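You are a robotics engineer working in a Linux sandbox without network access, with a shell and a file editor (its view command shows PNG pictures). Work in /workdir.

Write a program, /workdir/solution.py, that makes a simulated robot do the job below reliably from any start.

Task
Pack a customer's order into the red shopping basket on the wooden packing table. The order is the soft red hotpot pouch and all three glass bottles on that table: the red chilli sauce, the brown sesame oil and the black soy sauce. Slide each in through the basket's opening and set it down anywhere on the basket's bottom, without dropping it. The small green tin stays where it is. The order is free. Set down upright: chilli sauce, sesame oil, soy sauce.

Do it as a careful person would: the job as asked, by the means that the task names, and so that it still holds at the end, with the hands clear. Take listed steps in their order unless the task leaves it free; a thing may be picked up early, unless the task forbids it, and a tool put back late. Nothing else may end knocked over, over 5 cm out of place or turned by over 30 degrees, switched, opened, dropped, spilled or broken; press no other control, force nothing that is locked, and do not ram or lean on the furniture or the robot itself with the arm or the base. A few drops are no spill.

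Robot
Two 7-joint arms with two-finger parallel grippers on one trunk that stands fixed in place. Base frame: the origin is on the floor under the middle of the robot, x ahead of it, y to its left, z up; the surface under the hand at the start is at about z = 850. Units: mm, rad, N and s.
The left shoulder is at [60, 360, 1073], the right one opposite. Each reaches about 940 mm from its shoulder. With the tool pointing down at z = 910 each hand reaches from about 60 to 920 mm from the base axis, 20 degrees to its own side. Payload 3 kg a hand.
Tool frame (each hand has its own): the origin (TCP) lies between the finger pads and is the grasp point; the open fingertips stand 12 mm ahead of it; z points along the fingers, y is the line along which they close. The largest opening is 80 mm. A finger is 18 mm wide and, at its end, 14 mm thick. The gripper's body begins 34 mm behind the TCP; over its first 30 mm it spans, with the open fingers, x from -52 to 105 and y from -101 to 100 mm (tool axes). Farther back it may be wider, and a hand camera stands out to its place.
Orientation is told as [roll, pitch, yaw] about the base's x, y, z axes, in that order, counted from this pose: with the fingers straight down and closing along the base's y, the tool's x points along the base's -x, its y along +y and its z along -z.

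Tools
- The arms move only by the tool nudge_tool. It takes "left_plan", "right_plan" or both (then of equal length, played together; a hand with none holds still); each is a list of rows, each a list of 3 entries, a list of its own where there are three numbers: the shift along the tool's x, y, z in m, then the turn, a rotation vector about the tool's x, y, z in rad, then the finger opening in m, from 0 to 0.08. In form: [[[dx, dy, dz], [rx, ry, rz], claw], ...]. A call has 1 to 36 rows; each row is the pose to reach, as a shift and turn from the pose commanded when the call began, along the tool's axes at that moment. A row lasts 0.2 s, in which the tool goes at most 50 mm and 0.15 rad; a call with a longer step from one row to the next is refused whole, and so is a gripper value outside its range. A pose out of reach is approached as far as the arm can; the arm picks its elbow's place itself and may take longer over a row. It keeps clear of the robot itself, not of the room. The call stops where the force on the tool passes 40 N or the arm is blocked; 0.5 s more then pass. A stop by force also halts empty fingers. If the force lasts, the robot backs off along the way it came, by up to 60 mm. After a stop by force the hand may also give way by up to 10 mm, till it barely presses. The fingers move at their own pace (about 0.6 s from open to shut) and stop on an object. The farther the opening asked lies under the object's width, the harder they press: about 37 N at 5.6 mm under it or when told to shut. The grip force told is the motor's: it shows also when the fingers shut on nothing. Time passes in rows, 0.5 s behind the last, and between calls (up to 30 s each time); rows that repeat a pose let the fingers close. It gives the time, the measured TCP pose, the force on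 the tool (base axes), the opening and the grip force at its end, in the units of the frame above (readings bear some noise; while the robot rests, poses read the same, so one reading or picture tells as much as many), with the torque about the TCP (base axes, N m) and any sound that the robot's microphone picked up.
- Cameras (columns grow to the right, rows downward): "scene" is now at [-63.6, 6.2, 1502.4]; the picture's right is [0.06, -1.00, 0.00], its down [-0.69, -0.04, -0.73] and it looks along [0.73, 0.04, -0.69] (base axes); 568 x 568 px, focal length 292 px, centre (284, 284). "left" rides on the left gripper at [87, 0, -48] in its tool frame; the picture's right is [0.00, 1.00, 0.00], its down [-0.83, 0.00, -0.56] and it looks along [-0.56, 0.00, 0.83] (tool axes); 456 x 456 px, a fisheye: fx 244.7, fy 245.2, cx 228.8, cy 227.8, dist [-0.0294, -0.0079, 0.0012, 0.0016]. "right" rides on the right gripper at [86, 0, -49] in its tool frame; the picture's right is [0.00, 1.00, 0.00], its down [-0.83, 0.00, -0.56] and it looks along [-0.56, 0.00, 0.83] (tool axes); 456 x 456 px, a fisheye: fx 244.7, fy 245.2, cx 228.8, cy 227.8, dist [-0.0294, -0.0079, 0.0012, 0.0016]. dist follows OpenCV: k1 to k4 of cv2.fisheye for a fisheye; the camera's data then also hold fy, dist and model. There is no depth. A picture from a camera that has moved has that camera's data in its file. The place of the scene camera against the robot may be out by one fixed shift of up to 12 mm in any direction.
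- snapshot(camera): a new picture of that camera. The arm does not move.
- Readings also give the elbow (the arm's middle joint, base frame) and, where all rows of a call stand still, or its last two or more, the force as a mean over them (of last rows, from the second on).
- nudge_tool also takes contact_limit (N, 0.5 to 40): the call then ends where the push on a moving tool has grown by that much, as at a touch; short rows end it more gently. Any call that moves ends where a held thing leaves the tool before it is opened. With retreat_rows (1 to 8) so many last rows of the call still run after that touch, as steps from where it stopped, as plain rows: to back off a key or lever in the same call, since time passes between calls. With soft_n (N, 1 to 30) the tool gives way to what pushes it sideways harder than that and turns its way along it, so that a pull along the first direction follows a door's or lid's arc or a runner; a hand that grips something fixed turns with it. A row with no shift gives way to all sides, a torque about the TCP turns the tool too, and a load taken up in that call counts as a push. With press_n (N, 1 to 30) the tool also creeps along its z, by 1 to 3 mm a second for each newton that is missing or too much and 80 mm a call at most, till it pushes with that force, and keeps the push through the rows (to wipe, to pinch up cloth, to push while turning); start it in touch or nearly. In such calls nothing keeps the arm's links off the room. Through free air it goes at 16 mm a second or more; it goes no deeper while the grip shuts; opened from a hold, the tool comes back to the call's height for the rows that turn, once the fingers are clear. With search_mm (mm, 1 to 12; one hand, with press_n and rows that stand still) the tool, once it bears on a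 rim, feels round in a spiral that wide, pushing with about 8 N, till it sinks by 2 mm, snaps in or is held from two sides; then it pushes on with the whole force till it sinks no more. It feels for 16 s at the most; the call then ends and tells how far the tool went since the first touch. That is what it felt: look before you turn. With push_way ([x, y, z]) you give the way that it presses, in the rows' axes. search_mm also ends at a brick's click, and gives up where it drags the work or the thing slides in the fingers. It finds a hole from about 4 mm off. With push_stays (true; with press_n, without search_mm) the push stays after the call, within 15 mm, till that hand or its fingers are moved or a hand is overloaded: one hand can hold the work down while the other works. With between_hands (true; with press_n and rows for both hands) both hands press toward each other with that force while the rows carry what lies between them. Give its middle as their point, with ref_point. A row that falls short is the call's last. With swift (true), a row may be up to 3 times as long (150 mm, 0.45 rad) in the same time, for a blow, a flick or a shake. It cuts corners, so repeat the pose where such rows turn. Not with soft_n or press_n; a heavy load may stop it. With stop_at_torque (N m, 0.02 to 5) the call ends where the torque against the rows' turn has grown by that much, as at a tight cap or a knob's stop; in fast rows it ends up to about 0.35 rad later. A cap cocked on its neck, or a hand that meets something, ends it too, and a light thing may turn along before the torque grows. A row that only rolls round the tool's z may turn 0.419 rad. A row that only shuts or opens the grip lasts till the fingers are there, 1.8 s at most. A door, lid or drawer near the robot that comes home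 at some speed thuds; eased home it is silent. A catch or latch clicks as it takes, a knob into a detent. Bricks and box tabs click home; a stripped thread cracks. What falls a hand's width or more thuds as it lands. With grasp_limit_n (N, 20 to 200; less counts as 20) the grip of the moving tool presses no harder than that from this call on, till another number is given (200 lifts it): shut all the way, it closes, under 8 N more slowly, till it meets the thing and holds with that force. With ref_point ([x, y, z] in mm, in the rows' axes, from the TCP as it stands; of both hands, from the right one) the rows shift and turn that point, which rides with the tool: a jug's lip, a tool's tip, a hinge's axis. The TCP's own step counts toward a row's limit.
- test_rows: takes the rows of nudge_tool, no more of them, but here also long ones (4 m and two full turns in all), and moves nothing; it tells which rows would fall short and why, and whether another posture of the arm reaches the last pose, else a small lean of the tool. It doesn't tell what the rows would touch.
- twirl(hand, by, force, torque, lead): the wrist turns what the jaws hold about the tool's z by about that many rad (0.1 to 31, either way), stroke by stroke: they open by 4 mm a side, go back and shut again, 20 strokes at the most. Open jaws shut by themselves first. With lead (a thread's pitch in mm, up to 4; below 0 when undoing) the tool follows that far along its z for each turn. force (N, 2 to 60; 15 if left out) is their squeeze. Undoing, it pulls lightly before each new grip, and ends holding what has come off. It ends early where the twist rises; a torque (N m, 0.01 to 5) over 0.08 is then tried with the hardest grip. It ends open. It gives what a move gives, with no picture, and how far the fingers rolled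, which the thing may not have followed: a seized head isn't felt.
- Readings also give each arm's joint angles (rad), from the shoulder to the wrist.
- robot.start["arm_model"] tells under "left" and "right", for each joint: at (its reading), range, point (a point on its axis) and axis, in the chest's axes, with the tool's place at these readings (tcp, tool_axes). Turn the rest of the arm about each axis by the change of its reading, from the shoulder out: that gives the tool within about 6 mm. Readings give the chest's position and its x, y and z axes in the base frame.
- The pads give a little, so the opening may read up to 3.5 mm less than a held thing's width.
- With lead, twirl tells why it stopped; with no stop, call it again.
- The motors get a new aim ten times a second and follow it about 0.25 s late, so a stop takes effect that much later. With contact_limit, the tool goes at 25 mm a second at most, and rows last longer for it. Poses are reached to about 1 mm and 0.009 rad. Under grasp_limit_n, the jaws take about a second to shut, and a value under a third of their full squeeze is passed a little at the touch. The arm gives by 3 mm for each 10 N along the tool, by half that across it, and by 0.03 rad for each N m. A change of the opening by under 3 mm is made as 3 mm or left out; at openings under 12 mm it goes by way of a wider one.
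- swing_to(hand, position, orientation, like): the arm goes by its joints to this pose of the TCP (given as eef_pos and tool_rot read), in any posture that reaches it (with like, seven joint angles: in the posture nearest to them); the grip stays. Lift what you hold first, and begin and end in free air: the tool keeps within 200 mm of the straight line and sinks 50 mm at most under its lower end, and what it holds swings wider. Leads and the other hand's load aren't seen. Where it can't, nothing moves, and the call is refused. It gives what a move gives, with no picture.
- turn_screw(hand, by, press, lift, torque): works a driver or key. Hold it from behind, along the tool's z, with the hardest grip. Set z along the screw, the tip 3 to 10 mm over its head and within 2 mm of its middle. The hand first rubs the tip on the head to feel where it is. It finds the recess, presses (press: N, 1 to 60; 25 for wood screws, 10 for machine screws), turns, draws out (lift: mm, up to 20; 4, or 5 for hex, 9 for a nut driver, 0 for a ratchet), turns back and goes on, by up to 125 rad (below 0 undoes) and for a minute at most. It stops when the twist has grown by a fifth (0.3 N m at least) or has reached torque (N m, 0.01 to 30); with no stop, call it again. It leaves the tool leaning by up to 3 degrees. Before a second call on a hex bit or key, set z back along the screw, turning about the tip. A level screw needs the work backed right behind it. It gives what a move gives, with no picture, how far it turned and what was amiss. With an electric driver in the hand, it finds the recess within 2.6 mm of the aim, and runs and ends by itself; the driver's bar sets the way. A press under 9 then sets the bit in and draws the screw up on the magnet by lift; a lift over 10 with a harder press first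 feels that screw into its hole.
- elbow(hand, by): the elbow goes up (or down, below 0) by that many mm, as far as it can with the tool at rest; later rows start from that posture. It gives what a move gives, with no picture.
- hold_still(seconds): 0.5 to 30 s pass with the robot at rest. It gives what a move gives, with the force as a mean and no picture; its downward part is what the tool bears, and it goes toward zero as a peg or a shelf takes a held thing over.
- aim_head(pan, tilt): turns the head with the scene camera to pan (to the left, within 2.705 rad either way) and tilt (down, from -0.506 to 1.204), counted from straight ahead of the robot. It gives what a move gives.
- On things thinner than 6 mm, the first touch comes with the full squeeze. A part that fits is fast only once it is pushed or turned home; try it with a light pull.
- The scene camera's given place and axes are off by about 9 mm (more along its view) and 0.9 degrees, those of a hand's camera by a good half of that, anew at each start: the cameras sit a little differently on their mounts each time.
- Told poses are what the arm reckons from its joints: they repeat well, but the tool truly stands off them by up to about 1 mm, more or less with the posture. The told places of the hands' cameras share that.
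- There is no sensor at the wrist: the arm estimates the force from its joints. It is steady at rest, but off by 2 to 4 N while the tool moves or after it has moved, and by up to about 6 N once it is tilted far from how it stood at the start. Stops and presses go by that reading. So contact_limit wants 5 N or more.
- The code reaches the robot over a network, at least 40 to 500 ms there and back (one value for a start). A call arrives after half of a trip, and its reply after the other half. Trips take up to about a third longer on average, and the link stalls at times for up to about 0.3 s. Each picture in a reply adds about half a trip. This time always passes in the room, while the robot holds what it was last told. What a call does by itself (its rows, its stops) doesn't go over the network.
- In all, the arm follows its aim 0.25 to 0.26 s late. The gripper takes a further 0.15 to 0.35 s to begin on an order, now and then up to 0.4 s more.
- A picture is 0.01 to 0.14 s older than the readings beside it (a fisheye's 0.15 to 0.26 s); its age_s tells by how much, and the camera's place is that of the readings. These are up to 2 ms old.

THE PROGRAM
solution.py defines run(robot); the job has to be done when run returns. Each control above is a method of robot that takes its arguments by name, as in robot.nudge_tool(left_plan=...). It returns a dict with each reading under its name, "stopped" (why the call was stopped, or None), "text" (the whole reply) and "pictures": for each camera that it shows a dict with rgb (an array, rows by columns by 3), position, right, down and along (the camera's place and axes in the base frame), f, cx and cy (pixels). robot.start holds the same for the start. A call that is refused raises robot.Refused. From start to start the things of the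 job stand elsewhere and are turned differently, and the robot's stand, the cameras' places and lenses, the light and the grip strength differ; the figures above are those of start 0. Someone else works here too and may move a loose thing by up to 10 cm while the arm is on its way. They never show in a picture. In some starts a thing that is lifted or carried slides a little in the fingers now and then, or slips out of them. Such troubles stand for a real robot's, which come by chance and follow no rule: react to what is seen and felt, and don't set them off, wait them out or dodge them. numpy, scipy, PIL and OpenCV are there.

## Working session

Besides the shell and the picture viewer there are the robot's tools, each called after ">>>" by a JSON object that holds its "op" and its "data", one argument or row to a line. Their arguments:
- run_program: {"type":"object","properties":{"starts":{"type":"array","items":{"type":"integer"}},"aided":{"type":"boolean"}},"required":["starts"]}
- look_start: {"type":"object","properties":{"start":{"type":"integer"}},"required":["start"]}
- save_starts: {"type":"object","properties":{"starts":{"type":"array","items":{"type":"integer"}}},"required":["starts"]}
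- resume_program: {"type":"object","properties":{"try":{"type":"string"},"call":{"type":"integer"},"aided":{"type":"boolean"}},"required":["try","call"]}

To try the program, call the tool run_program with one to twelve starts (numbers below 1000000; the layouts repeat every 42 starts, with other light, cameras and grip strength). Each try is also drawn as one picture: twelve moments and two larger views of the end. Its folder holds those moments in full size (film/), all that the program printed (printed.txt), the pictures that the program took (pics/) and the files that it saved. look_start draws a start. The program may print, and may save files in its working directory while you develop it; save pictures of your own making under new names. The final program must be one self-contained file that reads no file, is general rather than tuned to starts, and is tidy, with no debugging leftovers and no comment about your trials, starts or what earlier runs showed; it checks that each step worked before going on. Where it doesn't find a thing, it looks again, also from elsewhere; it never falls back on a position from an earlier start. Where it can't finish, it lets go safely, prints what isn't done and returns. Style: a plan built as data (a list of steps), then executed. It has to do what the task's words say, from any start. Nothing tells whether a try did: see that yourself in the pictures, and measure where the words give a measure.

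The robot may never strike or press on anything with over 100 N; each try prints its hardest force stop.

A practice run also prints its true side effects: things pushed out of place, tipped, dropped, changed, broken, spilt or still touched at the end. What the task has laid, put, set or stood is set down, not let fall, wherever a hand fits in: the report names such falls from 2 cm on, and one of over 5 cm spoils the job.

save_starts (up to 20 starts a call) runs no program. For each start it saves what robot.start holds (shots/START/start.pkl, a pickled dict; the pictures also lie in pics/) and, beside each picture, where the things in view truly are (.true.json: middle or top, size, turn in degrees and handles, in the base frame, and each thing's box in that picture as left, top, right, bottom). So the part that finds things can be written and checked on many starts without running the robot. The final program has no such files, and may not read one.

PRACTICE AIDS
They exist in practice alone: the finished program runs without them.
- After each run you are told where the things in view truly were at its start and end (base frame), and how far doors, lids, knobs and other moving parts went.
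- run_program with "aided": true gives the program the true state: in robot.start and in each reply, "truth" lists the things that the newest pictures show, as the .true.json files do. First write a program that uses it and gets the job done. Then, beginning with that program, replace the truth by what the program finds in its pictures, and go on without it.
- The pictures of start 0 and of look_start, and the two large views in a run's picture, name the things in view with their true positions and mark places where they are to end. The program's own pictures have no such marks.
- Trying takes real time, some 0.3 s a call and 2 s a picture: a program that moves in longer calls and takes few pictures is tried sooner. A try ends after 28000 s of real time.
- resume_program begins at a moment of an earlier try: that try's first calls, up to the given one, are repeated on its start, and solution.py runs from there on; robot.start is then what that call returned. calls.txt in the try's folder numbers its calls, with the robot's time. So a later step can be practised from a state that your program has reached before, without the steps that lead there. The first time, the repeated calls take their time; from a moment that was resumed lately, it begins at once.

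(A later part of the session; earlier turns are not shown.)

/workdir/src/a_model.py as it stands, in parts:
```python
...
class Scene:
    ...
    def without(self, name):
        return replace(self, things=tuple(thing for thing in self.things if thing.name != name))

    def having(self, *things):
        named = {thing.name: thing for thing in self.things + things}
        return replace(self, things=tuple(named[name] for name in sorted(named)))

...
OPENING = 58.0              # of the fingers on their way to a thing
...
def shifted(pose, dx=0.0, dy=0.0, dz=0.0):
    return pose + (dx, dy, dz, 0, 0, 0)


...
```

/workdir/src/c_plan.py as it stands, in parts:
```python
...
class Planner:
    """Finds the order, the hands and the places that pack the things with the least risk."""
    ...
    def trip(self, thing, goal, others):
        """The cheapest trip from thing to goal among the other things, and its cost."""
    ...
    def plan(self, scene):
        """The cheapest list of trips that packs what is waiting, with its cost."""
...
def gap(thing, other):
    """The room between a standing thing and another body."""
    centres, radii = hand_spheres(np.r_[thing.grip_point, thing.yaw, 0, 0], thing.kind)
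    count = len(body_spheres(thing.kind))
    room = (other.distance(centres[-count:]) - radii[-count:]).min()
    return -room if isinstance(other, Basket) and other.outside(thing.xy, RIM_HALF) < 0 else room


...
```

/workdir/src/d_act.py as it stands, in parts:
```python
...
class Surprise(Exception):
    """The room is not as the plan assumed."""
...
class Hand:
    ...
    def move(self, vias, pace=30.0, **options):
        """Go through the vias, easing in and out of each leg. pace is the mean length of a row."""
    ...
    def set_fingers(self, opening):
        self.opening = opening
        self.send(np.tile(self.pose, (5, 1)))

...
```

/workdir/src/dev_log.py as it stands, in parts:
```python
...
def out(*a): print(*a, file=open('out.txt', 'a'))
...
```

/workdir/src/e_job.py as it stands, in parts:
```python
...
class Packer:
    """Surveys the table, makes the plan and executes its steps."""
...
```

```bash
cd /workdir; cat src/c_plan.py src/d_act.py
```

```text
# ------------------------------------------------------------------ planning

LEANS = np.radians([5, 20, 28, 36, 44, 51, 57])
HEADINGS = np.radians([0, 15, -15, 30, -30, 48, -48])
ROLLS = np.radians([0, 18, 33, 46])
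STEEP_ROLL = np.radians(56)
HOVER = 16.0                # a thing is lifted this far before it moves sideways
TRIP_COST = 2.0
SETBACK_COST = 15.0         # of trying again where a hand has found its way barred
HOPELESS = 60.0             # the cost of leaving a thing unpacked
BOTTLE_SLOTS = [(u, v) for u in (-120, -40, 40, 120) for v in (-56, 56)]
POUCH_SLOTS = ([(u, 0, np.pi / 2) for u in (-112, 112)] + [(u, v, 0) for u in (-80, 80) for v in (-47, 47)]
               + [(s * 92, 0, a * np.pi / 4) for s in (-1, 1) for a in (-1, 1)])


@dataclass(frozen=True)
class Trip:
    """One step of the plan: a hand takes a thing and sets it down as goal."""
    hand: str
    thing: Thing
    goal: Thing
    way_out: np.ndarray     # vias from the grip on the thing up to carrying height
    way_in: np.ndarray      # the same from the grip on the goal

    @property
    def outcome(self):
        """The goal, as it stands under the hand and is turned by it."""
        x, y, _, heading = self.way_in[0, :4]
        return replace(self.goal, x=x, y=y, yaw=self.thing.yaw + heading - self.way_out[0, 3])


def risk(margin):
    """The cost of passing something with this much room."""
    return 10 * np.exp(np.clip(-margin / 4, -20, 20))


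def lifted(pose, load):
    return shifted(pose, dz=HOVER + load.sag)


def backed_off(pose):
    """The pose from which the open hand looks at a thing, clear of its top."""
    pose = pose.copy()
    pose[..., :2] -= 40 * attitude(pose)[..., :2, 2]
    pose[..., 2] = CLEAR_Z
    return pose


def grips(arm, thing):
    """Poses that grip a thing, and the cost of each. The pouch's soft top lets the hand roll aside."""
    bearing = arm.bearing(thing.x, thing.y)
    if thing.name == "pouch":
        askew = half_turn(thing.yaw - bearing)
        turns = [turn for turn in (askew, askew - np.pi * np.sign(askew)) if abs(turn) < 2.3]
        angles = [(turn, lean, -np.sign(turn) * roll) for turn in turns for lean in LEANS for roll in ROLLS
                  if np.cos(lean) * np.cos(roll) > 0.5]
        weights = (0.1, 3.0, 4.0)
    else:
        angles, weights = [(turn, lean, 0) for turn in HEADINGS for lean in LEANS[1:]], (0.2, 0.7, 0)
    place = (*thing.grip_point, bearing, 0, 0)
    return np.c_[np.zeros((len(angles), 3)), angles] + place, (np.array(angles) - (0, 0.5, 0)) ** 2 @ weights


def ways_up(shelf, pose, load):
    """Paths from a grip out from under the shelf and up to carrying height.

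    A soft load hangs straight down, so a hand that is turned across may roll further to pass the shelf's edge.
    """
    across = load.sag and abs(np.sin(pose[3])) > 0.6
    ways = []
    for roll in (pose[5], -np.sign(np.sin(pose[3])) * STEEP_ROLL)[:2 if across else 1]:
        rolled = np.r_[pose[:5], roll]
        centres, radii = hand_spheres(rolled, load)
        overhang = (centres[:, 0] + radii)[centres[:, 2] > pose[2] - 20].max() - shelf
        if load.sag:
            overhang = max(overhang, pose[0] + load.half_lengths[-1] * abs(np.cos(pose[3])) - shelf - 10)
        backs = {max(overhang + room, 0) for room in (7, 22)}
        shifts = {(-back, aside * back, rise if back or roll != pose[5] else 0)
                  for back in backs for aside in (0, 0.5, -0.5, 1.2, -1.2) for rise in (0, 90)}
        ways += [[pose, lifted(pose, load), shifted(lifted(rolled, load), dx, dy, dz),
                  shifted(rolled, dx, dy, CARRY_Z - pose[2])] for dx, dy, dz in sorted(shifts)]
    return ways


class Visits:
    """The ways in which one arm can fetch a thing from a place or bring it there, with their costs."""

    def __init__(self, arm, furniture, thing):
        poses, costs = grips(arm, thing)
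        probes = np.stack([poses, backed_off(poses)], axis=1)
        joints = arm.posture(poses)
        margins = arm.margins(furniture, joints, probes)[0].min(axis=1)
        ways = [(k, way) for k in np.flatnonzero(margins > 0)
                for way in ways_up(furniture.shelf, poses[k], thing.kind)]
        self.kind, self.costs, self.hindrance = thing.kind, np.zeros(0), lru_cache(None)(self.hindrance)
        if not ways:
            return
        index, ways = map(np.array, zip(*ways))
        path = subdivide(ways, 35, 0.15)
        margins = np.minimum(margins[index], arm.margins(furniture, joints[index], path, thing.kind)[0].min(axis=1))
        good = margins > -4
        costs = risk(margins) + costs[index] + 3 * (ways[:, -1, 5] - ways[:, 0, 5]) ** 2
        self.ways, self.costs = ways[good], costs[good]
        self.leans = np.abs(self.ways[:, 0, 4, None] - LEANS).argmin(axis=1)
        swept = []
        for centres, radii in (hand_spheres(path[good], thing.kind), hand_spheres(probes[index][good])):
            low = np.nonzero(centres[..., 2] - radii < CLEAR_Z)
            swept.append((low[0], centres[low], radii[low[2]]))
        self.owners, self.centres, self.radii = map(np.concatenate, zip(*swept))

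    def hindrance(self, other):
        """What another thing adds to the cost of each way. The soft pouch strays more and is given more room."""
        near = np.abs(self.centres[:, :2] - other.xy).max(axis=1) < 140
        margins = np.full(len(self.costs), 80.0)
        np.minimum.at(margins, self.owners[near], other.distance(self.centres[near]) - self.radii[near])
        return risk(margins) + (0.3 if self.kind.sag or other.kind.sag else 0.05) * risk(margins / 4)

    def cheapest(self, others):
        """For each lean the least cost among the other things, and the number of that way."""
        table = np.full((len(LEANS), len(self.costs) + 1), np.inf)
        if len(self.costs):
            table[self.leans, np.arange(len(self.costs))] = self.costs + sum(map(self.hindrance, others))
        return table.min(axis=1), table.argmin(axis=1)


class Planner:
    """Finds the order, the hands and the places that pack the things with the least risk."""

    def __init__(self, arms, scene, setbacks=()):
        self.arms, self.furniture, self.setbacks = arms, replace(scene, things=()), setbacks
        self.visits, self.plan = lru_cache(None)(self.visits), lru_cache(None)(self.plan)

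    def visits(self, hand, thing):
        if thing.name == "soy sauce":
            return self.visits(hand, replace(thing, name="chilli sauce"))
        return Visits(self.arms[hand], self.furniture, thing)

    def trip(self, thing, goal, others):
        """The cheapest trip from thing to goal among the other things, and its cost."""
        best = np.inf, None
        for hand in SIDES:
            setbacks = sum(hand == barred and spot.name == thing.name and np.linalg.norm(spot.xy - end.xy) < 20
                           for barred, spot in self.setbacks for end in (thing, goal))
            pick, place = self.visits(hand, thing), self.visits(hand, goal)
            (pick_costs, pick_ways), (place_costs, place_ways) = pick.cheapest(others), place.cheapest(others)
            costs = TRIP_COST + SETBACK_COST * setbacks + pick_costs + place_costs
            lean = costs.argmin()
            if costs[lean] < best[0]:
                best = costs[lean], Trip(hand, thing, goal, pick.ways[pick_ways[lean]], place.ways[place_ways[lean]])
        return best

    def slots(self, name, others):
        """The free places for a thing in the basket."""
        basket = self.furniture.basket
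        places = POUCH_SLOTS if name == "pouch" else [(u, v, 0) for u, v in BOTTLE_SLOTS]
        slots = [Thing(name, *basket.place(u, v), basket.yaw + turn, True) for u, v, turn in places]
        return [slot for slot in slots if all(gap(slot, other) > 6 for other in others)]

    def spots(self, name, others):
        """Free places on the table, in front of the shelf, where one hand can leave a thing for the other."""
        spots = [Thing(name, self.furniture.shelf - back, y) for back in (130, 240) for y in (-30, 70, 170, 270)]
        return [spot for spot in spots if all(gap(spot, other) > 35 for other in others + (self.furniture.basket,))]

    def routes(self, thing, others):
        """For each slot the cheapest list of trips that brings the thing there, with its cost."""
        stages = sorted(((*self.trip(thing, spot, others), spot) for spot in self.spots(thing.name, others)),
                        key=lambda stage: stage[0] + 0.002 * stage[2].y)[:3]
        for slot in self.slots(thing.name, others):
            cost, trip = self.trip(thing, slot, others)
            best = cost, [trip]
            for first_cost, first, spot in stages:
                if first_cost + TRIP_COST < best[0]:
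                    cost, trip = self.trip(spot, slot, others)
                    if first_cost + cost < best[0]:
                        best = first_cost + cost, [first, trip]
            yield best

    def plan(self, scene):
        """The cheapest list of trips that packs what is waiting, with its cost."""
        best = HOPELESS * len(scene.waiting), []
        for thing in scene.waiting:
            for cost, trips in self.routes(thing, scene.without(thing.name).things):
                if cost < min(best[0], HOPELESS):
                    rest_cost, rest = self.plan(scene.having(trips[-1].goal))
                    if cost + rest_cost < best[0]:
                        best = cost + rest_cost, trips + rest
        return best


@lru_cache(None)
def gap(thing, other):
    """The room between a standing thing and another body."""
    centres, radii = hand_spheres(np.r_[thing.grip_point, thing.yaw, 0, 0], thing.kind)
    count = len(body_spheres(thing.kind))
    room = (other.distance(centres[-count:]) - radii[-count:]).min()
    return -room if isinstance(other, Basket) and other.outside(thing.xy, RIM_HALF) < 0 else room


def roomiest(arm, scene, joints, vias, load=None):
    """Shift the inner vias of a path until it has the most room. Gives the path and its least margin."""
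    random, vias = np.random.default_rng(0), np.array(vias)
    inner, lowest = np.arange(1, len(vias) - 1), min(vias[0, 2], vias[-1, 2])
    scale = np.array([1, 1, 1, 0.005, 0 if load else 0.004, 0])
    for spread in (40, 30, 20, 20, 12, 12, 8, 5):
        paths = np.tile(vias, (1 + 10 * len(inner), 1, 1))
        shifts = spread * scale * random.normal(size=(len(paths) - 1, 6)) * (random.random((len(paths) - 1, 6)) < 0.6)
        paths[np.arange(1, len(paths)), np.repeat(inner, 10)] += shifts
        paths[..., 2] = np.maximum(paths[..., 2], lowest)
        margins, _ = arm.margins(scene, joints, subdivide(paths, 22, 0.1), load)
        legs = np.diff(paths, axis=1) * (1, 1, 1, 150, 150, 150)
        costs = (risk(margins) + 0.2 * risk(margins / 3)).sum(axis=1) + 0.002 * np.linalg.norm(legs, axis=2).sum(axis=1)
        vias, margin = paths[costs.argmin()], margins[costs.argmin()].min()
    return vias, margin


def way_home(hand, shelf, pose):
    """A first guess at vias that lead the empty hand from a pose out from under the shelf and home."""
    centres, radii = hand_spheres(pose)
    knee = shifted(pose, dx=min(shelf - 25 - (centres[:, 0] + radii).max(), 0))
    top = np.r_[knee[:2], max(knee[2], 1290), knee[3:]]
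    return np.array([pose, knee, top, shifted((top + home(hand)) / 2, dx=-20), home(hand)])


# ------------------------------------------------------------------ moving

class Surprise(Exception):
    """The room is not as the plan assumed."""


class Barred(Surprise):
    """The hand has met something, or would have."""


class Hand:
    """One arm of the robot: its last readings, the pose that it was last told and the way that it came."""

    def __init__(self, robot, name):
        self.robot, self.name, self.reply = robot, name, robot.start
        self.arm = Arm(name, robot.start["arm_model"][name], np.array(robot.start["chest position"]))
        self.camera, self.opening, self.load = Camera(), OPENING, None
        self.pose, self.trail = self.measured(), []

    def reading(self, key):
        return np.array(self.reply[f"{self.name}_{key}"], float)

    def measured(self):
        axes = Rotation.from_euler("xyz", self.reading("tool_rot")).as_matrix() @ FINGERS_DOWN
        return np.r_[self.reading("eef_pos"), np.arctan2(axes[0, 1], -axes[1, 1]),
                     np.arctan2(axes[2, 0], -axes[2, 2]), np.arcsin(-axes[2, 1])]

    @property
    def joints(self):
        return self.reading("joint angles")

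    def holds(self, kind):
        return kind.held_gap[0] < self.reading("finger_gap") < kind.held_gap[1] and self.reading("grasp_force") > 11

    def send(self, poses, **options):
        """Play poses as rows. Tells why the call was stopped, or None."""
        axes = attitude(self.pose)
        shifts = (poses[:, :3] - self.pose[:3]) @ axes / 1000
        turns = Rotation.from_matrix(axes.T @ attitude(poses)).as_rotvec()
        rows = [[shift.tolist(), turn.tolist(), self.opening / 1000] for shift, turn in zip(shifts, turns)]
        self.reply = self.robot.nudge_tool(**{f"{self.name}_plan": rows}, **options)
        self.pose, stopped = poses[-1], self.reply["stopped"]
        if stopped or np.linalg.norm(self.reading("eef_pos") - self.pose[:3]) > 8:
            measured = self.measured()
            measured[3] += 2 * np.pi * np.round((self.pose[3] - measured[3]) / (2 * np.pi))
            self.pose, stopped = measured, stopped or "it fell short of its aim"
        if self.load and ("left the tool" in str(stopped) or self.reading("finger_gap") < self.load.kind.held_gap[0] - 12):
            name, self.load = self.load.name, None
            raise Surprise(f"the {name} slipped out of the fingers")
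        return stopped

    def move(self, vias, pace=30.0, **options):
        """Go through the vias, easing in and out of each leg. pace is the mean length of a row."""
        for via in vias:
            first, leg = self.pose, via - self.pose
            length = max(np.linalg.norm(leg[:3]), 340 * np.abs(leg[3:]).sum())
            if length < 0.5:
                continue
            count = int(max(length / pace + 1, np.sqrt(length) * (1.0 if self.load else 0.4), 2))
            poses = first + leg * (1 - np.cos(np.linspace(0, np.pi, count + 1)[1:, None])) / 2
            self.trail.append(first)
            for part in np.array_split(poses, (count + 35) // 36):
                stopped = self.send(part, **options)
                if stopped:
                    raise Barred(f"the {self.name} arm was stopped: {stopped}")

    def set_fingers(self, opening):
        self.opening = opening
        self.send(np.tile(self.pose, (5, 1)))

    def lower(self, height):
        """Lower the load until something bears it. Tells how far above that height of the hand this was."""
        for _ in range(3):
            first, last = self.pose, np.r_[self.pose[:2], height - 8, self.pose[3:]]
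            rows = min(int(abs(first[2] - last[2]) / 3) + 1, 36)
            self.send(np.linspace(first, last, rows + 1)[1:], contact_limit=5)
            if self.pose[2] < height + 3 + self.load.kind.sag or self.pose[2] > first[2] - 3:
                break
        return self.pose[2] - height

    def release(self):
        """Open the fingers and back off."""
        self.load = None
        self.set_fingers(OPENING)
        if self.pose[2] < CLEAR_Z:
            self.move([backed_off(self.pose)], 12)

    def swing_home(self):
        """Take up the home posture, from free air in front of the shelf."""
        if np.abs(self.joints - self.arm.home_joints).max() > 0.15:
            pose = home(self.name)
            orientation = Rotation.from_matrix(attitude(pose) @ FINGERS_DOWN.T).as_euler("xyz")
            self.reply = self.robot.swing_to(hand=self.name, position=pose[:3].tolist(),
                                             orientation=orientation.tolist(), like=self.arm.home_joints.tolist())
            self.pose = pose
            if self.reply["stopped"]:
                self.pose = self.measured()
                raise Barred(f"the {self.name} arm was stopped: {self.reply['stopped']}")

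    def look(self):
        return View(self.camera, self.robot.snapshot(camera=self.name)["pictures"][self.name])

    def look_from_the_sides(self, scene):
        """Pictures of what is under the hand from its left and its right, as far as there is room."""
        here, views = self.pose, []
        for side in (1, -1):
            shifts = np.array([(-back + 1j * side * aside) * np.exp(1j * here[3])
                               for aside in (75, 50) for back in (50, 10, 90)])
            poses = np.array([shifted(here, shift.real, shift.imag, rise) for shift in shifts for rise in (50, 15)])
            paths = subdivide(np.stack([np.broadcast_to(here, poses.shape), poses], axis=1), 20, 1)
            roomy = self.arm.margins(scene, self.joints, paths)[0][:, 1:].min(axis=1) > 10
            if roomy.any():
                self.move([poses[roomy.argmax()]])
                views.append(self.look())
                self.move([here])
        return views
```

```bash
cd /workdir; cat src/e_job.py src/dev_log.py; cat so.py; cat ed.py
```

```text
# ------------------------------------------------------------------ the job

ROUNDS = 10                 # surveys at the most
# Poses of the left hand (x, y, z, heading and lean in degrees) for a survey, and for a second look.
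TOURS = (((610, 440, 1280, 15, 52), (460, 240, 1372, 10, 30), (610, 130, 1270, -15, 52), (560, -40, 1372, -30, 33)),
         ((590, 560, 1330, 15, 42), (570, 300, 1250, 0, 50), (440, 80, 1300, -20, 40), (580, -10, 1260, 0, 52)))
ACTIONS = ("approach", "find_route", "take", "carry", "set_down", "withdraw")


@dataclass(frozen=True)
class Step:
    action: str             # the method of Packer that does the step and checks it
    trip: Trip


class Packer:
    """Surveys the table, makes the plan and executes its steps."""

    def __init__(self, robot):
        self.hands = {name: Hand(robot, name) for name in SIDES}
        self.troubles = (Surprise, robot.Refused)
        self.scene = self.planner = self.route = None
        self.unseen, self.setbacks, self.doubts = set(), [], Counter()

    def pack(self):
        """Work until a survey shows nothing more that can be packed."""
        for _ in range(ROUNDS):
            try:
                self.survey()
                plan = self.make_plan()
                if not plan:
                    return
                self.execute(plan)
            except self.troubles as trouble:
                print(f"Looking again: {trouble}.")
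                if not all([self.recover(hand) for hand in self.hands.values()]):
                    return

    def make_plan(self):
        _, trips = self.planner.plan(self.scene)
        out('PLAN', [(t.hand[0], t.thing.name[:3], t.goal.xy.round()) for t in trips])
        return [Step(action, trip) for trip in trips for action in ACTIONS]

    def execute(self, plan):
        """Do the steps. The rest is planned anew when a thing has come to stand off its goal."""
        while plan:
            step, *plan = plan
            trip = step.trip
            try:
                getattr(self, step.action)(self.hands[trip.hand], trip)
            except Barred:
                self.setbacks.append((trip.hand, trip.thing if step.action in ("approach", "take") else trip.goal))
                raise
            if step.action == "withdraw" and trip.goal not in self.scene.things:
                plan = self.make_plan()

    # -------------------------------------------------------------- looking

    def wake(self):
        """Bring both hands from where they start to their homes. Gives a picture of each on the way."""
        for hand in self.hands.values():
            x, y, _, *angles = hand.pose
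            hand.move([np.r_[x - 10, y, 1270, angles], np.r_[480, hand.arm.side * 330, 1330, angles]])
        views = [hand.look() for hand in self.hands.values()]
        for hand in self.hands.values():
            hand.swing_home()
        return views

    def tour(self, stops):
        views = []
        for hand in self.hands.values():
            views.append(hand.look())
            for x, y, z, heading, lean in stops:
                side = hand.arm.side
                hand.move([np.array([x, side * y, z, side * np.radians(heading), np.radians(lean), 0])])
                views.append(hand.look())
            hand.move([home(hand.name)])
            hand.swing_home()
        return views

    def survey(self):
        """Find the basket and all things anew, with a second tour if one of them is missing."""
        earlier, views = self.scene, [] if self.hands["left"].trail else self.wake()
        for stops in TOURS:
            views += self.tour(stops)
            if earlier is None:
                calibrate(views)
            scene = perceive(views, earlier)
            out('SURVEY', scene)
            if scene and len(scene.things) == len(KINDS):
                break
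        if scene is None:
            raise Surprise("the basket is not in sight")
        self.unseen = {name for name in ORDER if not scene.get(name)}
        hidden = [thing for thing in earlier.things if thing.packed and thing.name in self.unseen] if earlier else []
        self.scene = scene.having(*(earlier.basket.shift(thing, scene.basket) for thing in hidden))
        self.planner = Planner({name: hand.arm for name, hand in self.hands.items()}, self.scene, self.setbacks)

    def inspect(self, hand, view, thing, reach, turn):
        """Find a thing from close by. The pouch, and what isn't seen at once, is looked at from the sides too."""
        seen = None if thing.name == "pouch" else sight([view], thing, reach, turn)
        return seen or sight([view] + hand.look_from_the_sides(self.scene), thing, reach, turn)

    def doubt(self, name):
        """Call for a new survey. What two more surveys have shown is believed over a single picture."""
        self.doubts[name] += 1
        if self.doubts[name] <= 2:
            raise Surprise(f"the {name} is not seen where it was")

    def check_neighbours(self, hand, view, name):
        """See that the rigid things in plain sight near the hand stand where they stood."""
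        scene = self.scene.without(name) if hand.load else self.scene
        for other in scene.without(name).without("pouch").things:
            near = np.linalg.norm(other.xy - hand.pose[:2]) < 320
            if near and in_sight(view, scene, other, hand.load) and not sight([view], other, 10, 0):
                self.doubt(other.name)

    def check_basket(self, views):
        """See that the basket stands where it stood, in the last view or, if that is unclear, in all of them."""
        basket = self.scene.basket
        for used in (views[-1:], views):
            score, xy, yaw = locate(used, BASKET_TOP, RIM_Z, (basket.x, basket.y), 120, yaw=basket.yaw, turn=0.4)
            out('BASKET', score, xy - (basket.x, basket.y), yaw - basket.yaw)
            if score > 0.45:
                break
        if score < 0.25 or np.hypot(*xy - (basket.x, basket.y)) + 150 * abs(yaw - basket.yaw) > 15:
            self.doubt("basket")

    # -------------------------------------------------------------- the steps

    def approach(self, hand, trip):
        """Bring the hand over the thing and see that it and its neighbours stand where they stood."""
        thing = trip.thing
        vias = way_home(hand.name, self.scene.shelf, backed_off(trip.way_out[0]))[::-1]
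        vias, margin = roomiest(hand.arm, self.scene, hand.joints, vias)
        out('path margin %.1f' % margin)
        if margin < 0:
            raise Barred(f"there is no room on the way to the {thing.name}")
        hand.move(vias[1:])
        view = hand.look()
        seen = self.inspect(hand, view, thing, 30, 0.3)
        out('SEEN', trip.thing, seen)
        if seen and np.linalg.norm(seen.xy - thing.xy) < (9 if thing.name in BOTTLES else 22):
            self.scene = self.scene.having(replace(thing, x=(seen.x + thing.x) / 2, y=(seen.y + thing.y) / 2))
        else:
            self.doubt(thing.name)
        self.check_neighbours(hand, view, thing.name)

    def find_route(self, hand, trip):
        """Settle the whole way of the load before the thing is touched."""
        thing = self.scene.get(trip.thing.name)
        start = lifted(np.r_[thing.grip_point, trip.way_out[0, 3:]], thing.kind)
        vias = [start, *trip.way_out[2:], (trip.way_out[-1] + trip.way_in[-1]) / 2, *trip.way_in[:0:-1]]
        self.route, margin = roomiest(hand.arm, self.scene.without(thing.name), hand.joints, vias, thing.kind)
        out('path margin %.1f' % margin)
        if margin < -2:
            raise Barred(f"there is no room to carry the {thing.name}")

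    def take(self, hand, trip):
        """Grip the thing and lift it a little."""
        thing = self.scene.get(trip.thing.name)
        hand.move([np.r_[thing.grip_point, trip.way_out[0, 3:]]], 12, contact_limit=12)
        hand.set_fingers(0)
        if not hand.holds(thing.kind):
            raise Surprise(f"the fingers did not close on the {thing.name}")
        hand.load, hand.trail = thing, []
        hand.move(self.route[:1], 6)

    def carry(self, hand, trip):
        """Carry the thing over its goal, see that nothing has been moved there, and bring it down."""
        hand.move(self.route[1:2], 22)
        views = []
        for via in self.route[2:-2]:
            hand.move([via], 22)
            views.append(hand.look())
        if trip.goal.packed:
            self.check_basket(views)
        self.check_neighbours(hand, views[-1], trip.thing.name)
        hand.move(self.route[-2:], 16, contact_limit=15)

    def set_down(self, hand, trip):
        """Lower the thing until it stands, and let go of it."""
        if hand.lower(trip.way_in[0, 2]) > 26 + 2 * trip.goal.kind.sag:
            raise Barred(f"something lies under the {trip.goal.name}")
        self.scene = self.scene.having(trip.outcome)
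        hand.release()

    def withdraw(self, hand, trip):
        """See that the thing stands, note where, and go home. The pouch may also lie in the basket."""
        rigid, seen = trip.goal.name in BOTTLES, self.inspect(hand, hand.look(), trip.outcome, 45, 0.45)
        out('SEEN', trip.outcome, seen)
        if seen:
            on_goal = rigid and np.linalg.norm(seen.xy - trip.goal.xy) < 6
            self.scene = self.scene.having(trip.goal if on_goal else seen)
        elif rigid or not trip.goal.packed:
            raise Surprise(f"the {trip.goal.name} is not seen standing where it was set down")
        self.go_home(hand)

    def go_home(self, hand):
        if self.scene and np.abs(hand.pose - home(hand.name)).max() > 0.01:
            vias, margin = roomiest(hand.arm, self.scene, hand.joints, way_home(hand.name, self.scene.shelf, hand.pose))
            out('path margin %.1f' % margin)
            hand.move(vias[1:])
        hand.swing_home()

    # -------------------------------------------------------------- giving up a trip

    def recover(self, hand):
        """Put back what the hand holds and go home. Tells whether the hand got there.

        A load goes back along the way it came or, if that is barred, straight down.
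        """
        way_back = hand.trail[:0:-1]
        for vias in (way_back, [], []):
            try:
                if hand.load:
                    hand.move(vias, 16)
                    hand.lower(hand.load.grip_point[2])
                if hand.pose[2] < CLEAR_Z or not hand.opening:
                    hand.release()
                self.go_home(hand)
                return True
            except self.troubles as trouble:
                print(f"On the way back, {trouble}.")
        return False

    def report(self):
        for name in ORDER:
            thing = self.scene and self.scene.get(name)
            if not (thing and thing.packed):
                print(f"Not done: the {name} is not in the basket" + ("." if thing else ", and it was not found."))
            elif name in self.unseen:
                print(f"Not sure: the {name} was set down in the basket, but is not seen standing there.")


def run(robot):
    packer = Packer(robot)
    packer.pack()
    packer.report()
    out('FINAL', packer.scene)


import pickle, time, traceback
def out(*a): print(*a, file=open('out.txt', 'a'))
np.set_printoptions(precision=2, suppress=True, linewidth=170)
class Logged:
    def __init__(s, robot): s.r, s.start, s.Refused, s.log, s.truth = robot, robot.start, robot.Refused, [], {}; s.n = 0; s.see(robot.start)
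    def see(s, r):
        tr = r.get('truth') or []
        if isinstance(tr, dict): tr = tr.get('things', [])
        for t in tr:
            o = s.truth.get(t['name'])
            if o and 'centre' in t and (np.linalg.norm(np.subtract(o['centre'], t['centre'])) > 1.5 or o.get('tilt') != t.get('tilt')): out('   T', t['name'][:10], t['centre'], t.get('yaw'), 'tilt', t.get('tilt'), t.get('top_z', ''))
            s.truth[t['name']] = t
    def __getattr__(s, name):
        def call(**kw):
            r = getattr(s.r, name)(**kw); s.n += 1
            s.log.append((name, kw, r))
            h = kw.get('hand') or ('left' if 'left_plan' in kw else 'right' if 'right_plan' in kw else None)
            if h and h + '_eef_pos' in r: out(s.n, name[:5], h[0], r[h + '_eef_pos'], 'F', r[h + '_force'], 'gap', r[h + '_finger_gap'], r[h + '_grasp_force'], 'q', np.array(r[h + '_joint angles']), r['clock'], r['stopped'] or '', *[l for l in r['text'].split('\n') if 'short' in l or 'sound' in l or 'heard' in l])
            else: out(s.n, name, kw)
            s.see(r)
            return r
        return call
    def save(s): pickle.dump((s.start, s.log), open('log.pkl', 'wb'))
_run = run
def run(robot):
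    r = Logged(robot)
    try: _run(r)
    except Exception: out(traceback.format_exc()); print(traceback.format_exc()[-600:])
    finally: r.save()
import sys,re
for run in sys.argv[1:]:
    print('==',run, open(f'runs/{run}/printed.txt').read().strip()[:900]); m=[]
    for l in open(f'runs/{run}/out.txt'):
        l=re.sub(r'np\.float\d+\(([^)]*)\)',r'\1',l); l=re.sub(r'(\d\.\d\d)\d+',r'\1',l)
        if l.startswith('path'): m.append(l.split()[-1])
        elif l.startswith('SEEN'):
            T=re.findall(r"name='(...).*?x=([-\d.]+), y=([-\d.]+), yaw=([-\d.e]+), packed=(.)",l)
            m.append('%s%s(%s)'%(T[0][0],'*'*(T[0][4]=='T'),'%+.0f %+.0f'%(float(T[1][1])-float(T[0][1]),float(T[1][2])-float(T[0][2]))+(' %+.2f'%(float(T[1][3])-float(T[0][3])) if T[0][0]=='pou' else '') if len(T)>1 else 'NONE'))
        elif l.startswith('BASKET'): m.append('B'+l.split()[1])
        elif l.startswith('FINAL'): m.append('\n   FINAL '+' '.join('%s%s(%.0f,%.0f)'%(t[0],'*'*(t[4]=='T'),float(t[1]),float(t[2])) for t in re.findall(r"name='(...).*?x=([-\d.]+), y=([-\d.]+), yaw=([-\d.e]+), packed=(.)",l)))
        elif not re.match(r'\d+ |   T|PLAN|SURVEY',l): m.append(l.strip())
    print('  ',*m)
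def edit(p,*pairs):
    s=open(p).read()
    for a,b in pairs:
        if isinstance(a,tuple): a=s[s.index(a[0]):s.index(a[1])]
        assert s.count(a)==1,(p,a,s.count(a))
        s=s.replace(a,b)
    open(p,'w').write(s)
```

```bash
cd /workdir; ls runs | wc -l; grep -rhi "left the tool\|leaves the tool\|slipp" runs/*/out.txt runs/*/calls.txt runs/*/printed.txt 2>/dev/null | cut -c1-260 | head; ls runs | tr '\n' ' '; cat src/x_exp.py
```

```text
58
13 nudge r [842.5, 109.8, 1117.3] F [1.8, -1.0, -1.4] gap 0.0 6.2 q [ 0.33  0.99  0.41  0.84 -0.17  0.49 -3.38] 42.9 stopped in row 3 (right hand): the held thing left the tool; the commanded pose is now the measured one
SURPRISE the right arm was stopped: stopped in row 3 (right hand): the held thing left the tool; the commanded pose is now the measured one
<run_path>.Surprise: the right arm was stopped: stopped in row 3 (right hand): the held thing left the tool; the commanded pose is now the measured one
the right arm was stopped: stopped in row 3 (right hand): the held thing left the tool; the commanded pose is now the measured one
003_start0 004_start0 005_start0 005_start1 006_start0 007_start0 007_start14 007_start25 007_start26 007_start29 007_start4 007_start9 008_start0 008_start1 008_start2 008_start3 009_start0 009_start12 009_start13 009_start4 009_start7 010_start10 010_start11 010_start14 010_start15 010_start16 010_start17 010_start5 010_start6 010_start8 010_start9 011_start2 011_start21 012_start0 012_start1 012_start2 012_start3 013_start21 014_start12 014_start13 014_start18 014_start19 014_start20 014_start22 014_start23 014_start25 014_start4 014_start7 015_start24 015_start26 015_start27 015_start28 015_start29 015_start47 015_start48 015_start50 015_start55 015_start67 
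def run(robot):
    hands={h:Hand(robot,h) for h in SIDES}
    for h in hands.values():
        p=h.pose; h.opening=OPENING; h.move([np.r_[p[0]-10,p[1],1270,p[3:]],np.r_[480,SIDES[h.name]*330,1330,p[3:]]])
    for h in hands.values(): h.swing_home()
    h=hands['left']; P=lambda:robot.truth['hotpot base pouch']; x0,y0=P()['centre'][:2]; lean=np.radians(32)
    hands['right'].move([np.array([600,-300,1250,np.radians(-90),np.radians(-50),0])*0+np.array([560,-330,1250,np.radians(80),np.radians(50),0])])
    h.move([np.array([x0-80,y0,1250,0,lean,0])]); h.look()
    c=P()['centre']
    g=np.array([c[0],c[1],1094,0,lean,0]); h.move([backed_off(g)]); h.move([g],12)
    h.set_fingers(0); h.load=Thing('pouch',*c[:2])
    up=np.array([x0-90,y0-60,1230,0,lean,0]); h.move([shifted(g,dz=40)],6)
    for dl,r in [(0,0),(20,0),(28,0),(0,0),(-20,0),(0,0),(0,-46),(0,-60),(0,0)]:
        h.move([up+np.radians([0,0,0,0,dl,r])],22); hands['right'].look(); robot.snapshot(camera='scene')
        print(dl,r,(np.array(P()['centre'])-h.reading('eef_pos')).round(),{k:v for k,v in P().items() if k in ('yaw','tilt','size')},h.reading('finger_gap'))
    h.move([shifted(g,dz=40)]); print(h.lower(1094)); h.release(); h.look(); print(P())
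```

```bash
cd /workdir; grep -v "^   T" runs/015_start67/out.txt | cut -c1-170 | sed -n 1,75p
```

```text
1 nudge l [498.1, 298.9, 1270.1] F [0.0, -0.3, 0.1] gap 58.0 0.0 q [ 0.04 -0.35  0.08  1.93  0.03  1.56  0.11] 1.6 
2 nudge l [480.0, 330.2, 1330.1] F [-0.2, -0.7, 0.3] gap 58.0 0.0 q [ 0.02 -0.36  0.04  1.78  0.01  1.72  0.06] 3.0 
3 nudge r [518.8, -148.7, 1269.9] F [0.8, -0.4, -0.7] gap 58.0 0.0 q [ 0.33 -0.16  0.09  1.74  0.02  1.56  0.42] 4.8 
4 nudge r [479.8, -330.5, 1330.0] F [0.7, -0.4, 0.4] gap 58.0 0.0 q [ 0.2  -0.36 -0.1   1.78 -0.04  1.72  0.1 ] 7.2 
5 snapshot {'camera': 'left'}
6 snapshot {'camera': 'right'}
7 swing l [500.3, 499.7, 1371.7] F [1.1, 0.5, 1.2] gap 58.0 0.1 q [-0.24 -0.54 -0.05  2.01 -0.03  1.15 -3.12] 13.8 
8 swing r [500.2, -500.1, 1371.6] F [0.1, 1.8, -1.4] gap 58.0 0.1 q [-0.25 -0.54 -0.04  2.01 -0.03  1.15 -3.13] 19.2 
9 snapshot {'camera': 'left'}
10 nudge l [610.2, 439.6, 1279.7] F [1.2, 1.7, 3.4] gap 58.0 0.0 q [-0.26 -0.41  0.11  2.33 -0.16  0.32 -2.89] 21.9 
11 snapshot {'camera': 'left'}
12 nudge l [459.9, 239.5, 1372.2] F [1.9, 1.1, 2.5] gap 58.0 0.0 q [-0.11 -0.68  0.32  2.06  0.02  1.24 -2.78] 25.2 
13 snapshot {'camera': 'left'}
14 nudge l [610.4, 129.8, 1270.0] F [0.1, 2.8, 2.5] gap 58.0 0.0 q [-0.02 -0.3   0.4   2.24 -0.03  0.28 -2.96] 28.6 
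15 snapshot {'camera': 'left'}
16 nudge l [560.2, -40.1, 1372.0] F [-0.4, 1.2, 2.0] gap 58.0 0.0 q [ 0.16 -0.02  0.53  1.52 -0.1   1.07 -2.94] 31.5 
17 snapshot {'camera': 'left'}
18 nudge l [500.3, 499.8, 1372.3] F [0.8, 0.7, 1.5] gap 58.0 0.1 q [-0.26 -0.54 -0.03  2.01 -0.02  1.15 -3.13] 36.7 
19 snapshot {'camera': 'right'}
20 nudge r [609.7, -440.1, 1280.0] F [0.5, 1.6, 0.5] gap 58.0 0.0 q [-0.26 -0.41  0.11  2.33 -0.15  0.32 -2.9 ] 39.4 
21 snapshot {'camera': 'right'}
22 nudge r [459.7, -239.4, 1371.7] F [-1.7, 1.8, 0.0] gap 58.0 0.1 q [-0.11 -0.69  0.32  2.06  0.02  1.24 -2.78] 42.6 
23 snapshot {'camera': 'right'}
24 nudge r [610.5, -130.2, 1269.8] F [0.8, 2.2, 0.3] gap 58.0 0.0 q [-0.02 -0.3   0.39  2.24 -0.02  0.29 -2.97] 46.0 
25 snapshot {'camera': 'right'}
26 nudge r [560.4, 40.1, 1372.4] F [-0.2, 1.3, -0.3] gap 58.0 0.0 q [ 0.16 -0.02  0.53  1.52 -0.09  1.07 -2.95] 49.0 
27 snapshot {'camera': 'right'}
28 nudge r [500.4, -500.4, 1371.7] F [0.5, 2.1, 0.3] gap 58.0 0.1 q [-0.24 -0.54 -0.05  2.01 -0.03  1.15 -3.13] 54.2 
SURVEY Scene(back=np.float64(1030.0), basket=Basket(x=np.float64(802.4198911388693), y=np.float64(-170.04680267969235), yaw=np.float64(-1.5707963267948966)), things=(Thin
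PLAN [('r', 'chi', array([ 858., -130.])), ('l', 'ses', array([858., -50.])), ('l', 'pou', array([530.,  70.])), ('r', 'pou', array([ 755., -250.])), ('l', 'soy', array([
path margin 26.9
29 nudge r [528.5, -284.3, 1331.0] F [-0.8, 1.2, -1.8] gap 58.0 0.0 q [-0.04 -0.66  0.17  2.32  0.09  0.68 -3.11] 77.8 
30 nudge r [552.5, -109.5, 1271.1] F [0.8, 1.8, -0.3] gap 58.0 0.1 q [ 0.21 -0.42  0.25  2.35  0.18  0.33 -3.24] 80.1 
31 nudge r [556.1, -85.5, 1222.1] F [0.3, 2.3, 0.5] gap 58.0 0.0 q [ 0.28 -0.34  0.23  2.41  0.21  0.17 -3.28] 81.4 
32 nudge r [577.0, -76.5, 1149.4] F [-0.3, 1.1, 0.3] gap 58.0 0.0 q [ 0.34 -0.17  0.19  2.44  0.22 -0.03 -3.32] 82.9 
33 snapshot {'camera': 'right'}
SEEN Thing(name='chilli sauce', x=np.float64(604.9441350080119), y=np.float64(-61.23884549377715), yaw=0.0, packed=False) Thing(name='chilli sauce', x=np.float64(603.9441
path margin 15.1
34 nudge r [604.8, -62.3, 1086.6] F [-1.4, 2.5, -1.0] gap 58.0 0.1 q [ 0.36  0.03  0.18  2.4   0.2  -0.19 -3.31] 87.5 
35 nudge r [604.5, -62.1, 1086.7] F [-1.8, 3.5, -0.9] gap 30.2 25.1 q [ 0.36  0.03  0.18  2.4   0.2  -0.19 -3.31] 89.8 
36 nudge r [604.3, -62.6, 1102.1] F [-1.2, 2.0, -9.4] gap 30.2 24.9 q [ 0.37  0.    0.17  2.39  0.19 -0.14 -3.31] 91.5 
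37 nudge r [546.1, -61.0, 1137.5] F [1.7, 1.5, -9.1] gap 30.2 25.3 q [ 0.39 -0.21  0.18  2.52  0.16 -0.07 -3.25] 94.0 
38 nudge r [605.0, -59.8, 1371.9] F [0.4, 1.5, -9.5] gap 30.2 24.8 q [ 0.25 -0.22  0.24  1.91 -0.03  0.56 -3.03] 97.8 
39 snapshot {'camera': 'right'}
40 nudge r [666.9, -174.0, 1371.2] F [0.0, 2.0, -7.7] gap 30.2 25.4 q [ 0.05 -0.16  0.26  1.82 -0.38  0.66 -2.59] 101.7 
41 snapshot {'camera': 'right'}
42 nudge r [703.4, -236.1, 1392.2] F [1.9, 2.6, -8.2] gap 30.2 25.2 q [-0.01 -0.04  0.29  1.6  -0.62  0.89 -2.29] 105.1 
43 snapshot {'camera': 'right'}
BASKET 0.3792582 [-69.22   1.2 ] 0.005282010156397954
BASKET 0.46825847 [ 1.2 -1. ] 0.005282010156397954
44 nudge r [735.0, -283.7, 1198.0] F [0.0, 2.8, -8.0] gap 30.2 25.3 q [-0.04  0.07  0.24  1.89 -0.98  0.68 -1.8 ] 116.3 
45 nudge r [858.7, -129.4, 1106.5] F [2.2, -0.2, -7.8] gap 30.2 25.3 q [ 0.23  0.71  0.25  1.17 -1.11  0.97 -1.69] 126.1 
46 nudge r [858.9, -129.9, 1090.8] F [2.3, 0.8, -5.1] gap 30.2 25.0 q [ 0.23  0.72  0.24  1.19 -1.12  0.95 -1.66] 128.8 stopped in row 9 (right hand): the force on the to
47 nudge r [858.9, -130.0, 1090.7] F [1.8, 1.1, 0.5] gap 58.0 0.0 q [ 0.23  0.72  0.24  1.19 -1.12  0.95 -1.66] 130.9 
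48 nudge r [832.0, -113.3, 1150.2] F [2.7, 0.9, -0.6] gap 58.0 0.0 q [ 0.25  0.61  0.27  1.22 -1.07  1.03 -1.7 ] 133.0 
49 snapshot {'camera': 'right'}
SEEN Thing(name='chilli sauce', x=np.float64(858.4198911388693), y=np.float64(-130.04680267969235), yaw=np.float64(-1.0587597486483848), packed=True) Thing(name='chilli s
path margin 26.1
50 nudge r [717.4, -111.7, 1207.9] F [0.7, 1.2, -1.1] gap 58.0 0.1 q [ 0.27  0.3   0.31  1.51 -0.94  1.23 -1.59] 135.8 
51 nudge r [705.3, -172.1, 1278.6] F [1.9, 2.4, -1.1] gap 58.0 0.0 q [ 0.15  0.07  0.28  1.7  -0.9   0.98 -1.81] 137.5 
52 nudge r [583.8, -306.1, 1330.1] F [2.2, 2.5, -0.5] gap 58.0 0.1 q [ 0.13 -0.41  0.06  2.06 -0.46  0.94 -2.35] 139.8 
53 nudge r [497.5, -499.3, 1371.3] F [0.4, 1.3, -1.1] gap 58.0 0.0 q [ 0.15 -0.59 -0.31  2.01 -0.26  1.18 -2.96] 142.2 
54 swing r [500.2, -499.8, 1372.0] F [0.1, 1.7, -1.3] gap 58.0 0.1 q [-0.25 -0.54 -0.04  2.01 -0.03  1.15 -3.12] 144.0 
path margin 25.8
55 nudge l [509.2, 454.3, 1317.1] F [1.0, 1.4, 2.2] gap 58.0 0.0 q [-0.16 -0.64 -0.04  2.28  0.02  0.87 -3.23] 145.7 
56 nudge l [511.1, 425.6, 1283.1] F [1.9, 0.7, 1.9] gap 58.0 0.1 q [-0.09 -0.69 -0.06  2.43  0.08  0.71 -3.33] 147.2 
57 nudge l [508.2, 393.0, 1226.4] F [0.4, 1.4, 1.6] gap 58.0 0.0 q [-0.09 -0.72  0.01  2.63  0.07  0.46 -3.23] 148.7 
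58 nudge l [520.9, 382.0, 1150.2] F [1.4, 2.1, 2.0] gap 58.0 0.2 q [-0.09 -0.61  0.06  2.76  0.09  0.22 -3.21] 150.2 
59 snapshot {'camera': 'left'}
SEEN Thing(name='sesame oil', x=np.float64(547.7596159536404), y=np.float64(383.8000954198039), yaw=0.0, packed=False) Thing(name='sesame oil', x=np.float64(547.259615953
path margin 13.5
60 nudge l [548.6, 382.6, 1074.5] F [1.3, 0.7, 2.6] gap 58.0 0.2 q [-0.06 -0.35  0.03  2.78  0.07 -0.06 -3.2 ] 155.3 
61 nudge l [548.5, 383.4, 1074.4] F [0.8, 1.5, 2.9] gap 32.0 25.2 q [-0.06 -0.35  0.02  2.78  0.07 -0.06 -3.2 ] 157.8 
62 nudge l [548.4, 383.6, 1090.6] F [1.5, 1.8, -4.9] gap 32.0 25.0 q [-0.06 -0.39  0.03  2.77  0.06 -0.   -3.19] 159.5 
63 nudge l [548.6, 376.3, 1159.1] F [0.7, 1.4, -5.0] gap 32.0 25.1 q [-0.1  -0.52  0.08  2.67  0.09  0.21 -3.19] 162.0 
```

```bash
cd /workdir; f=$(grep -l "left the tool" runs/*/out.txt); echo $f; for g in $f; do grep -n -B12 -A6 "held thing left the tool" $g | cut -c1-200 | head -40; done
```

```text
runs/008_start0/out.txt
3-3 swing l [499.6, 500.2, 1371.8] F [1.3, -0.7, 2.2] gap 57.9 0.1 q [-0.25 -0.54 -0.04  2.01 -0.03  1.15 -3.13] 10.0 
4-4 swing r [500.0, -499.9, 1372.6] F [1.9, 0.6, -1.1] gap 57.9 0.0 q [-0.25 -0.54 -0.04  2.   -0.03  1.15 -3.13] 15.5 
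5-5 snapshot {'camera': 'scene'}
6-TRIP right Thing(name='pouch', x=843.0, y=110.0, yaw=np.float64(-1.6057029118347832), packed=False) Thing(name='pouch', x=np.float64(803.6099033699941), y=np.float64(-199.16805174324298), yaw=np.flo
7-path margin 17.7 [[ 0.24  0.8   0.45  1.1  -0.14  0.42 -3.37]]
8-6 nudge r [597.3, -225.0, 1348.9] F [0.7, -2.0, -0.6] gap 57.9 0.1 q [ 0.04 -0.35  0.18  1.96  0.08  0.89 -3.18] 25.7 
9-7 nudge r [678.7, 71.3, 1270.1] F [1.9, -0.8, -0.2] gap 57.9 0.0 q [ 0.26  0.22  0.38  1.68 -0.04  0.34 -3.19] 28.7 
10-8 nudge r [692.5, 89.6, 1213.4] F [2.9, -1.5, 0.8] gap 57.9 0.1 q [ 0.31  0.33  0.34  1.66 -0.14  0.29 -3.12] 30.2 
11-9 nudge r [820.8, 89.5, 1150.0] F [1.4, 0.6, -0.2] gap 57.9 0.0 q [ 0.25  0.81  0.44  1.09 -0.13  0.43 -3.38] 32.1 
12-10 snapshot {'camera': 'right'}
13-11 nudge r [842.5, 109.5, 1101.5] F [1.3, -0.2, -0.3] gap 57.9 0.2 q [ 0.32  0.99  0.41  0.87 -0.16  0.45 -3.38] 34.6 
14-12 nudge r [842.5, 109.4, 1102.3] F [1.7, -1.4, 0.3] gap 0.0 6.1 q [ 0.32  0.99  0.41  0.87 -0.16  0.45 -3.38] 41.5 
15:13 nudge r [842.5, 109.8, 1117.3] F [1.8, -1.0, -1.4] gap 0.0 6.2 q [ 0.33  0.99  0.41  0.84 -0.17  0.49 -3.38] 42.9 stopped in row 3 (right hand): the held thing left the tool; the commanded pose 
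16:SURPRISE the right arm was stopped: stopped in row 3 (right hand): the held thing left the tool; the commanded pose is now the measured one
17-14 snapshot {'camera': 'right'}
18-15 snapshot {'camera': 'scene'}
19-16 nudge r [842.4, 109.8, 1117.3] F [1.6, -1.3, -1.0] gap 58.2 0.0 q [ 0.33  0.99  0.41  0.84 -0.17  0.49 -3.38] 46.1 
20-17 nudge r [820.8, 88.8, 1150.2] F [3.1, 0.3, -1.8] gap 58.2 0.0 q [ 0.24  0.8   0.45  1.1  -0.15  0.42 -3.37] 47.8 
21-Traceback (most recent call last):
22-  File "solution.py", line 724, in run
23-    hand.move([grip],12); hand.set_fingers(0); hand.move([lifted(grip)],6); hand.look()
24-                                               ~~~~~~~~~^^^^^^^^^^^^^^^^^^
25-  File "solution.py", line 672, in move
26-    raise Surprise(f"the {self.name} arm was stopped: {stopped}")
27:<run_path>.Surprise: the right arm was stopped: stopped in row 3 (right hand): the held thing left the tool; the commanded pose is now the measured one
28-
29-During handling of the above exception, another exception occurred:
30-
31-Traceback (most recent call last):
32-  File "solution.py", line 765, in run
33-    try: _run(r)
```

```bash
cd /workdir; cat > src/dev_fault.py <<'EOF'

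# ---- fault injection (dev only)
_survey, _take, _perceive = Packer.survey, Packer.take, perceive
STATE = Counter()
def survey(self):
    _survey(self); STATE['survey'] += 1; n = STATE['survey']
    if n == 1:
        t = self.planner.plan(self.scene)[1][0].thing
        for a in np.arange(8) * np.pi / 4 + np.pi:
            m = replace(t, x=t.x + 45 * np.cos(a), y=t.y + 45 * np.sin(a))
            if all(gap(m, o) > 15 for o in self.scene.without(t.name).things + (self.scene.basket,)): break
        self.scene = self.scene.having(m); out('FAULT moved', m)
    if n == 2:
        b = self.scene.basket
        self.scene = replace(self.scene, basket=replace(b, y=b.y - 45)); out('FAULT basket')
    self.planner = Planner({name: hand.arm for name, hand in self.hands.items()}, self.scene, self.setbacks)
Packer.survey = survey
def take(self, hand, trip):
    _take(self, hand, trip)
    key = 'pouch' if trip.thing.name == 'pouch' else 'bottle'
    if STATE['survey'] >= 3 and not STATE[key]:
        STATE[key] += 1; out('FAULT slip', key)
        load, hand.load = hand.load, None
        hand.set_fingers(OPENING); hand.move([shifted(hand.pose, dz=25)]); hand.set_fingers(0); hand.load = load
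        if key == 'pouch':
            hand.load = None; raise Surprise('the pouch slipped out of the fingers')
Packer.take = take
def perceive(views, earlier=None):
    s = _perceive(views, earlier); STATE['perceive'] += 1
    if STATE['perceive'] == 1: out('FAULT unseen'); return s.without('soy sauce')
    return s
EOF
cat src/a_model.py src/b_see.py src/c_plan.py src/d_act.py src/e_job.py src/dev_log.py src/dev_fault.py > solution.py && python3 -m py_compile solution.py; cp solution.py fault_version.py
```

```text
(no output)
```

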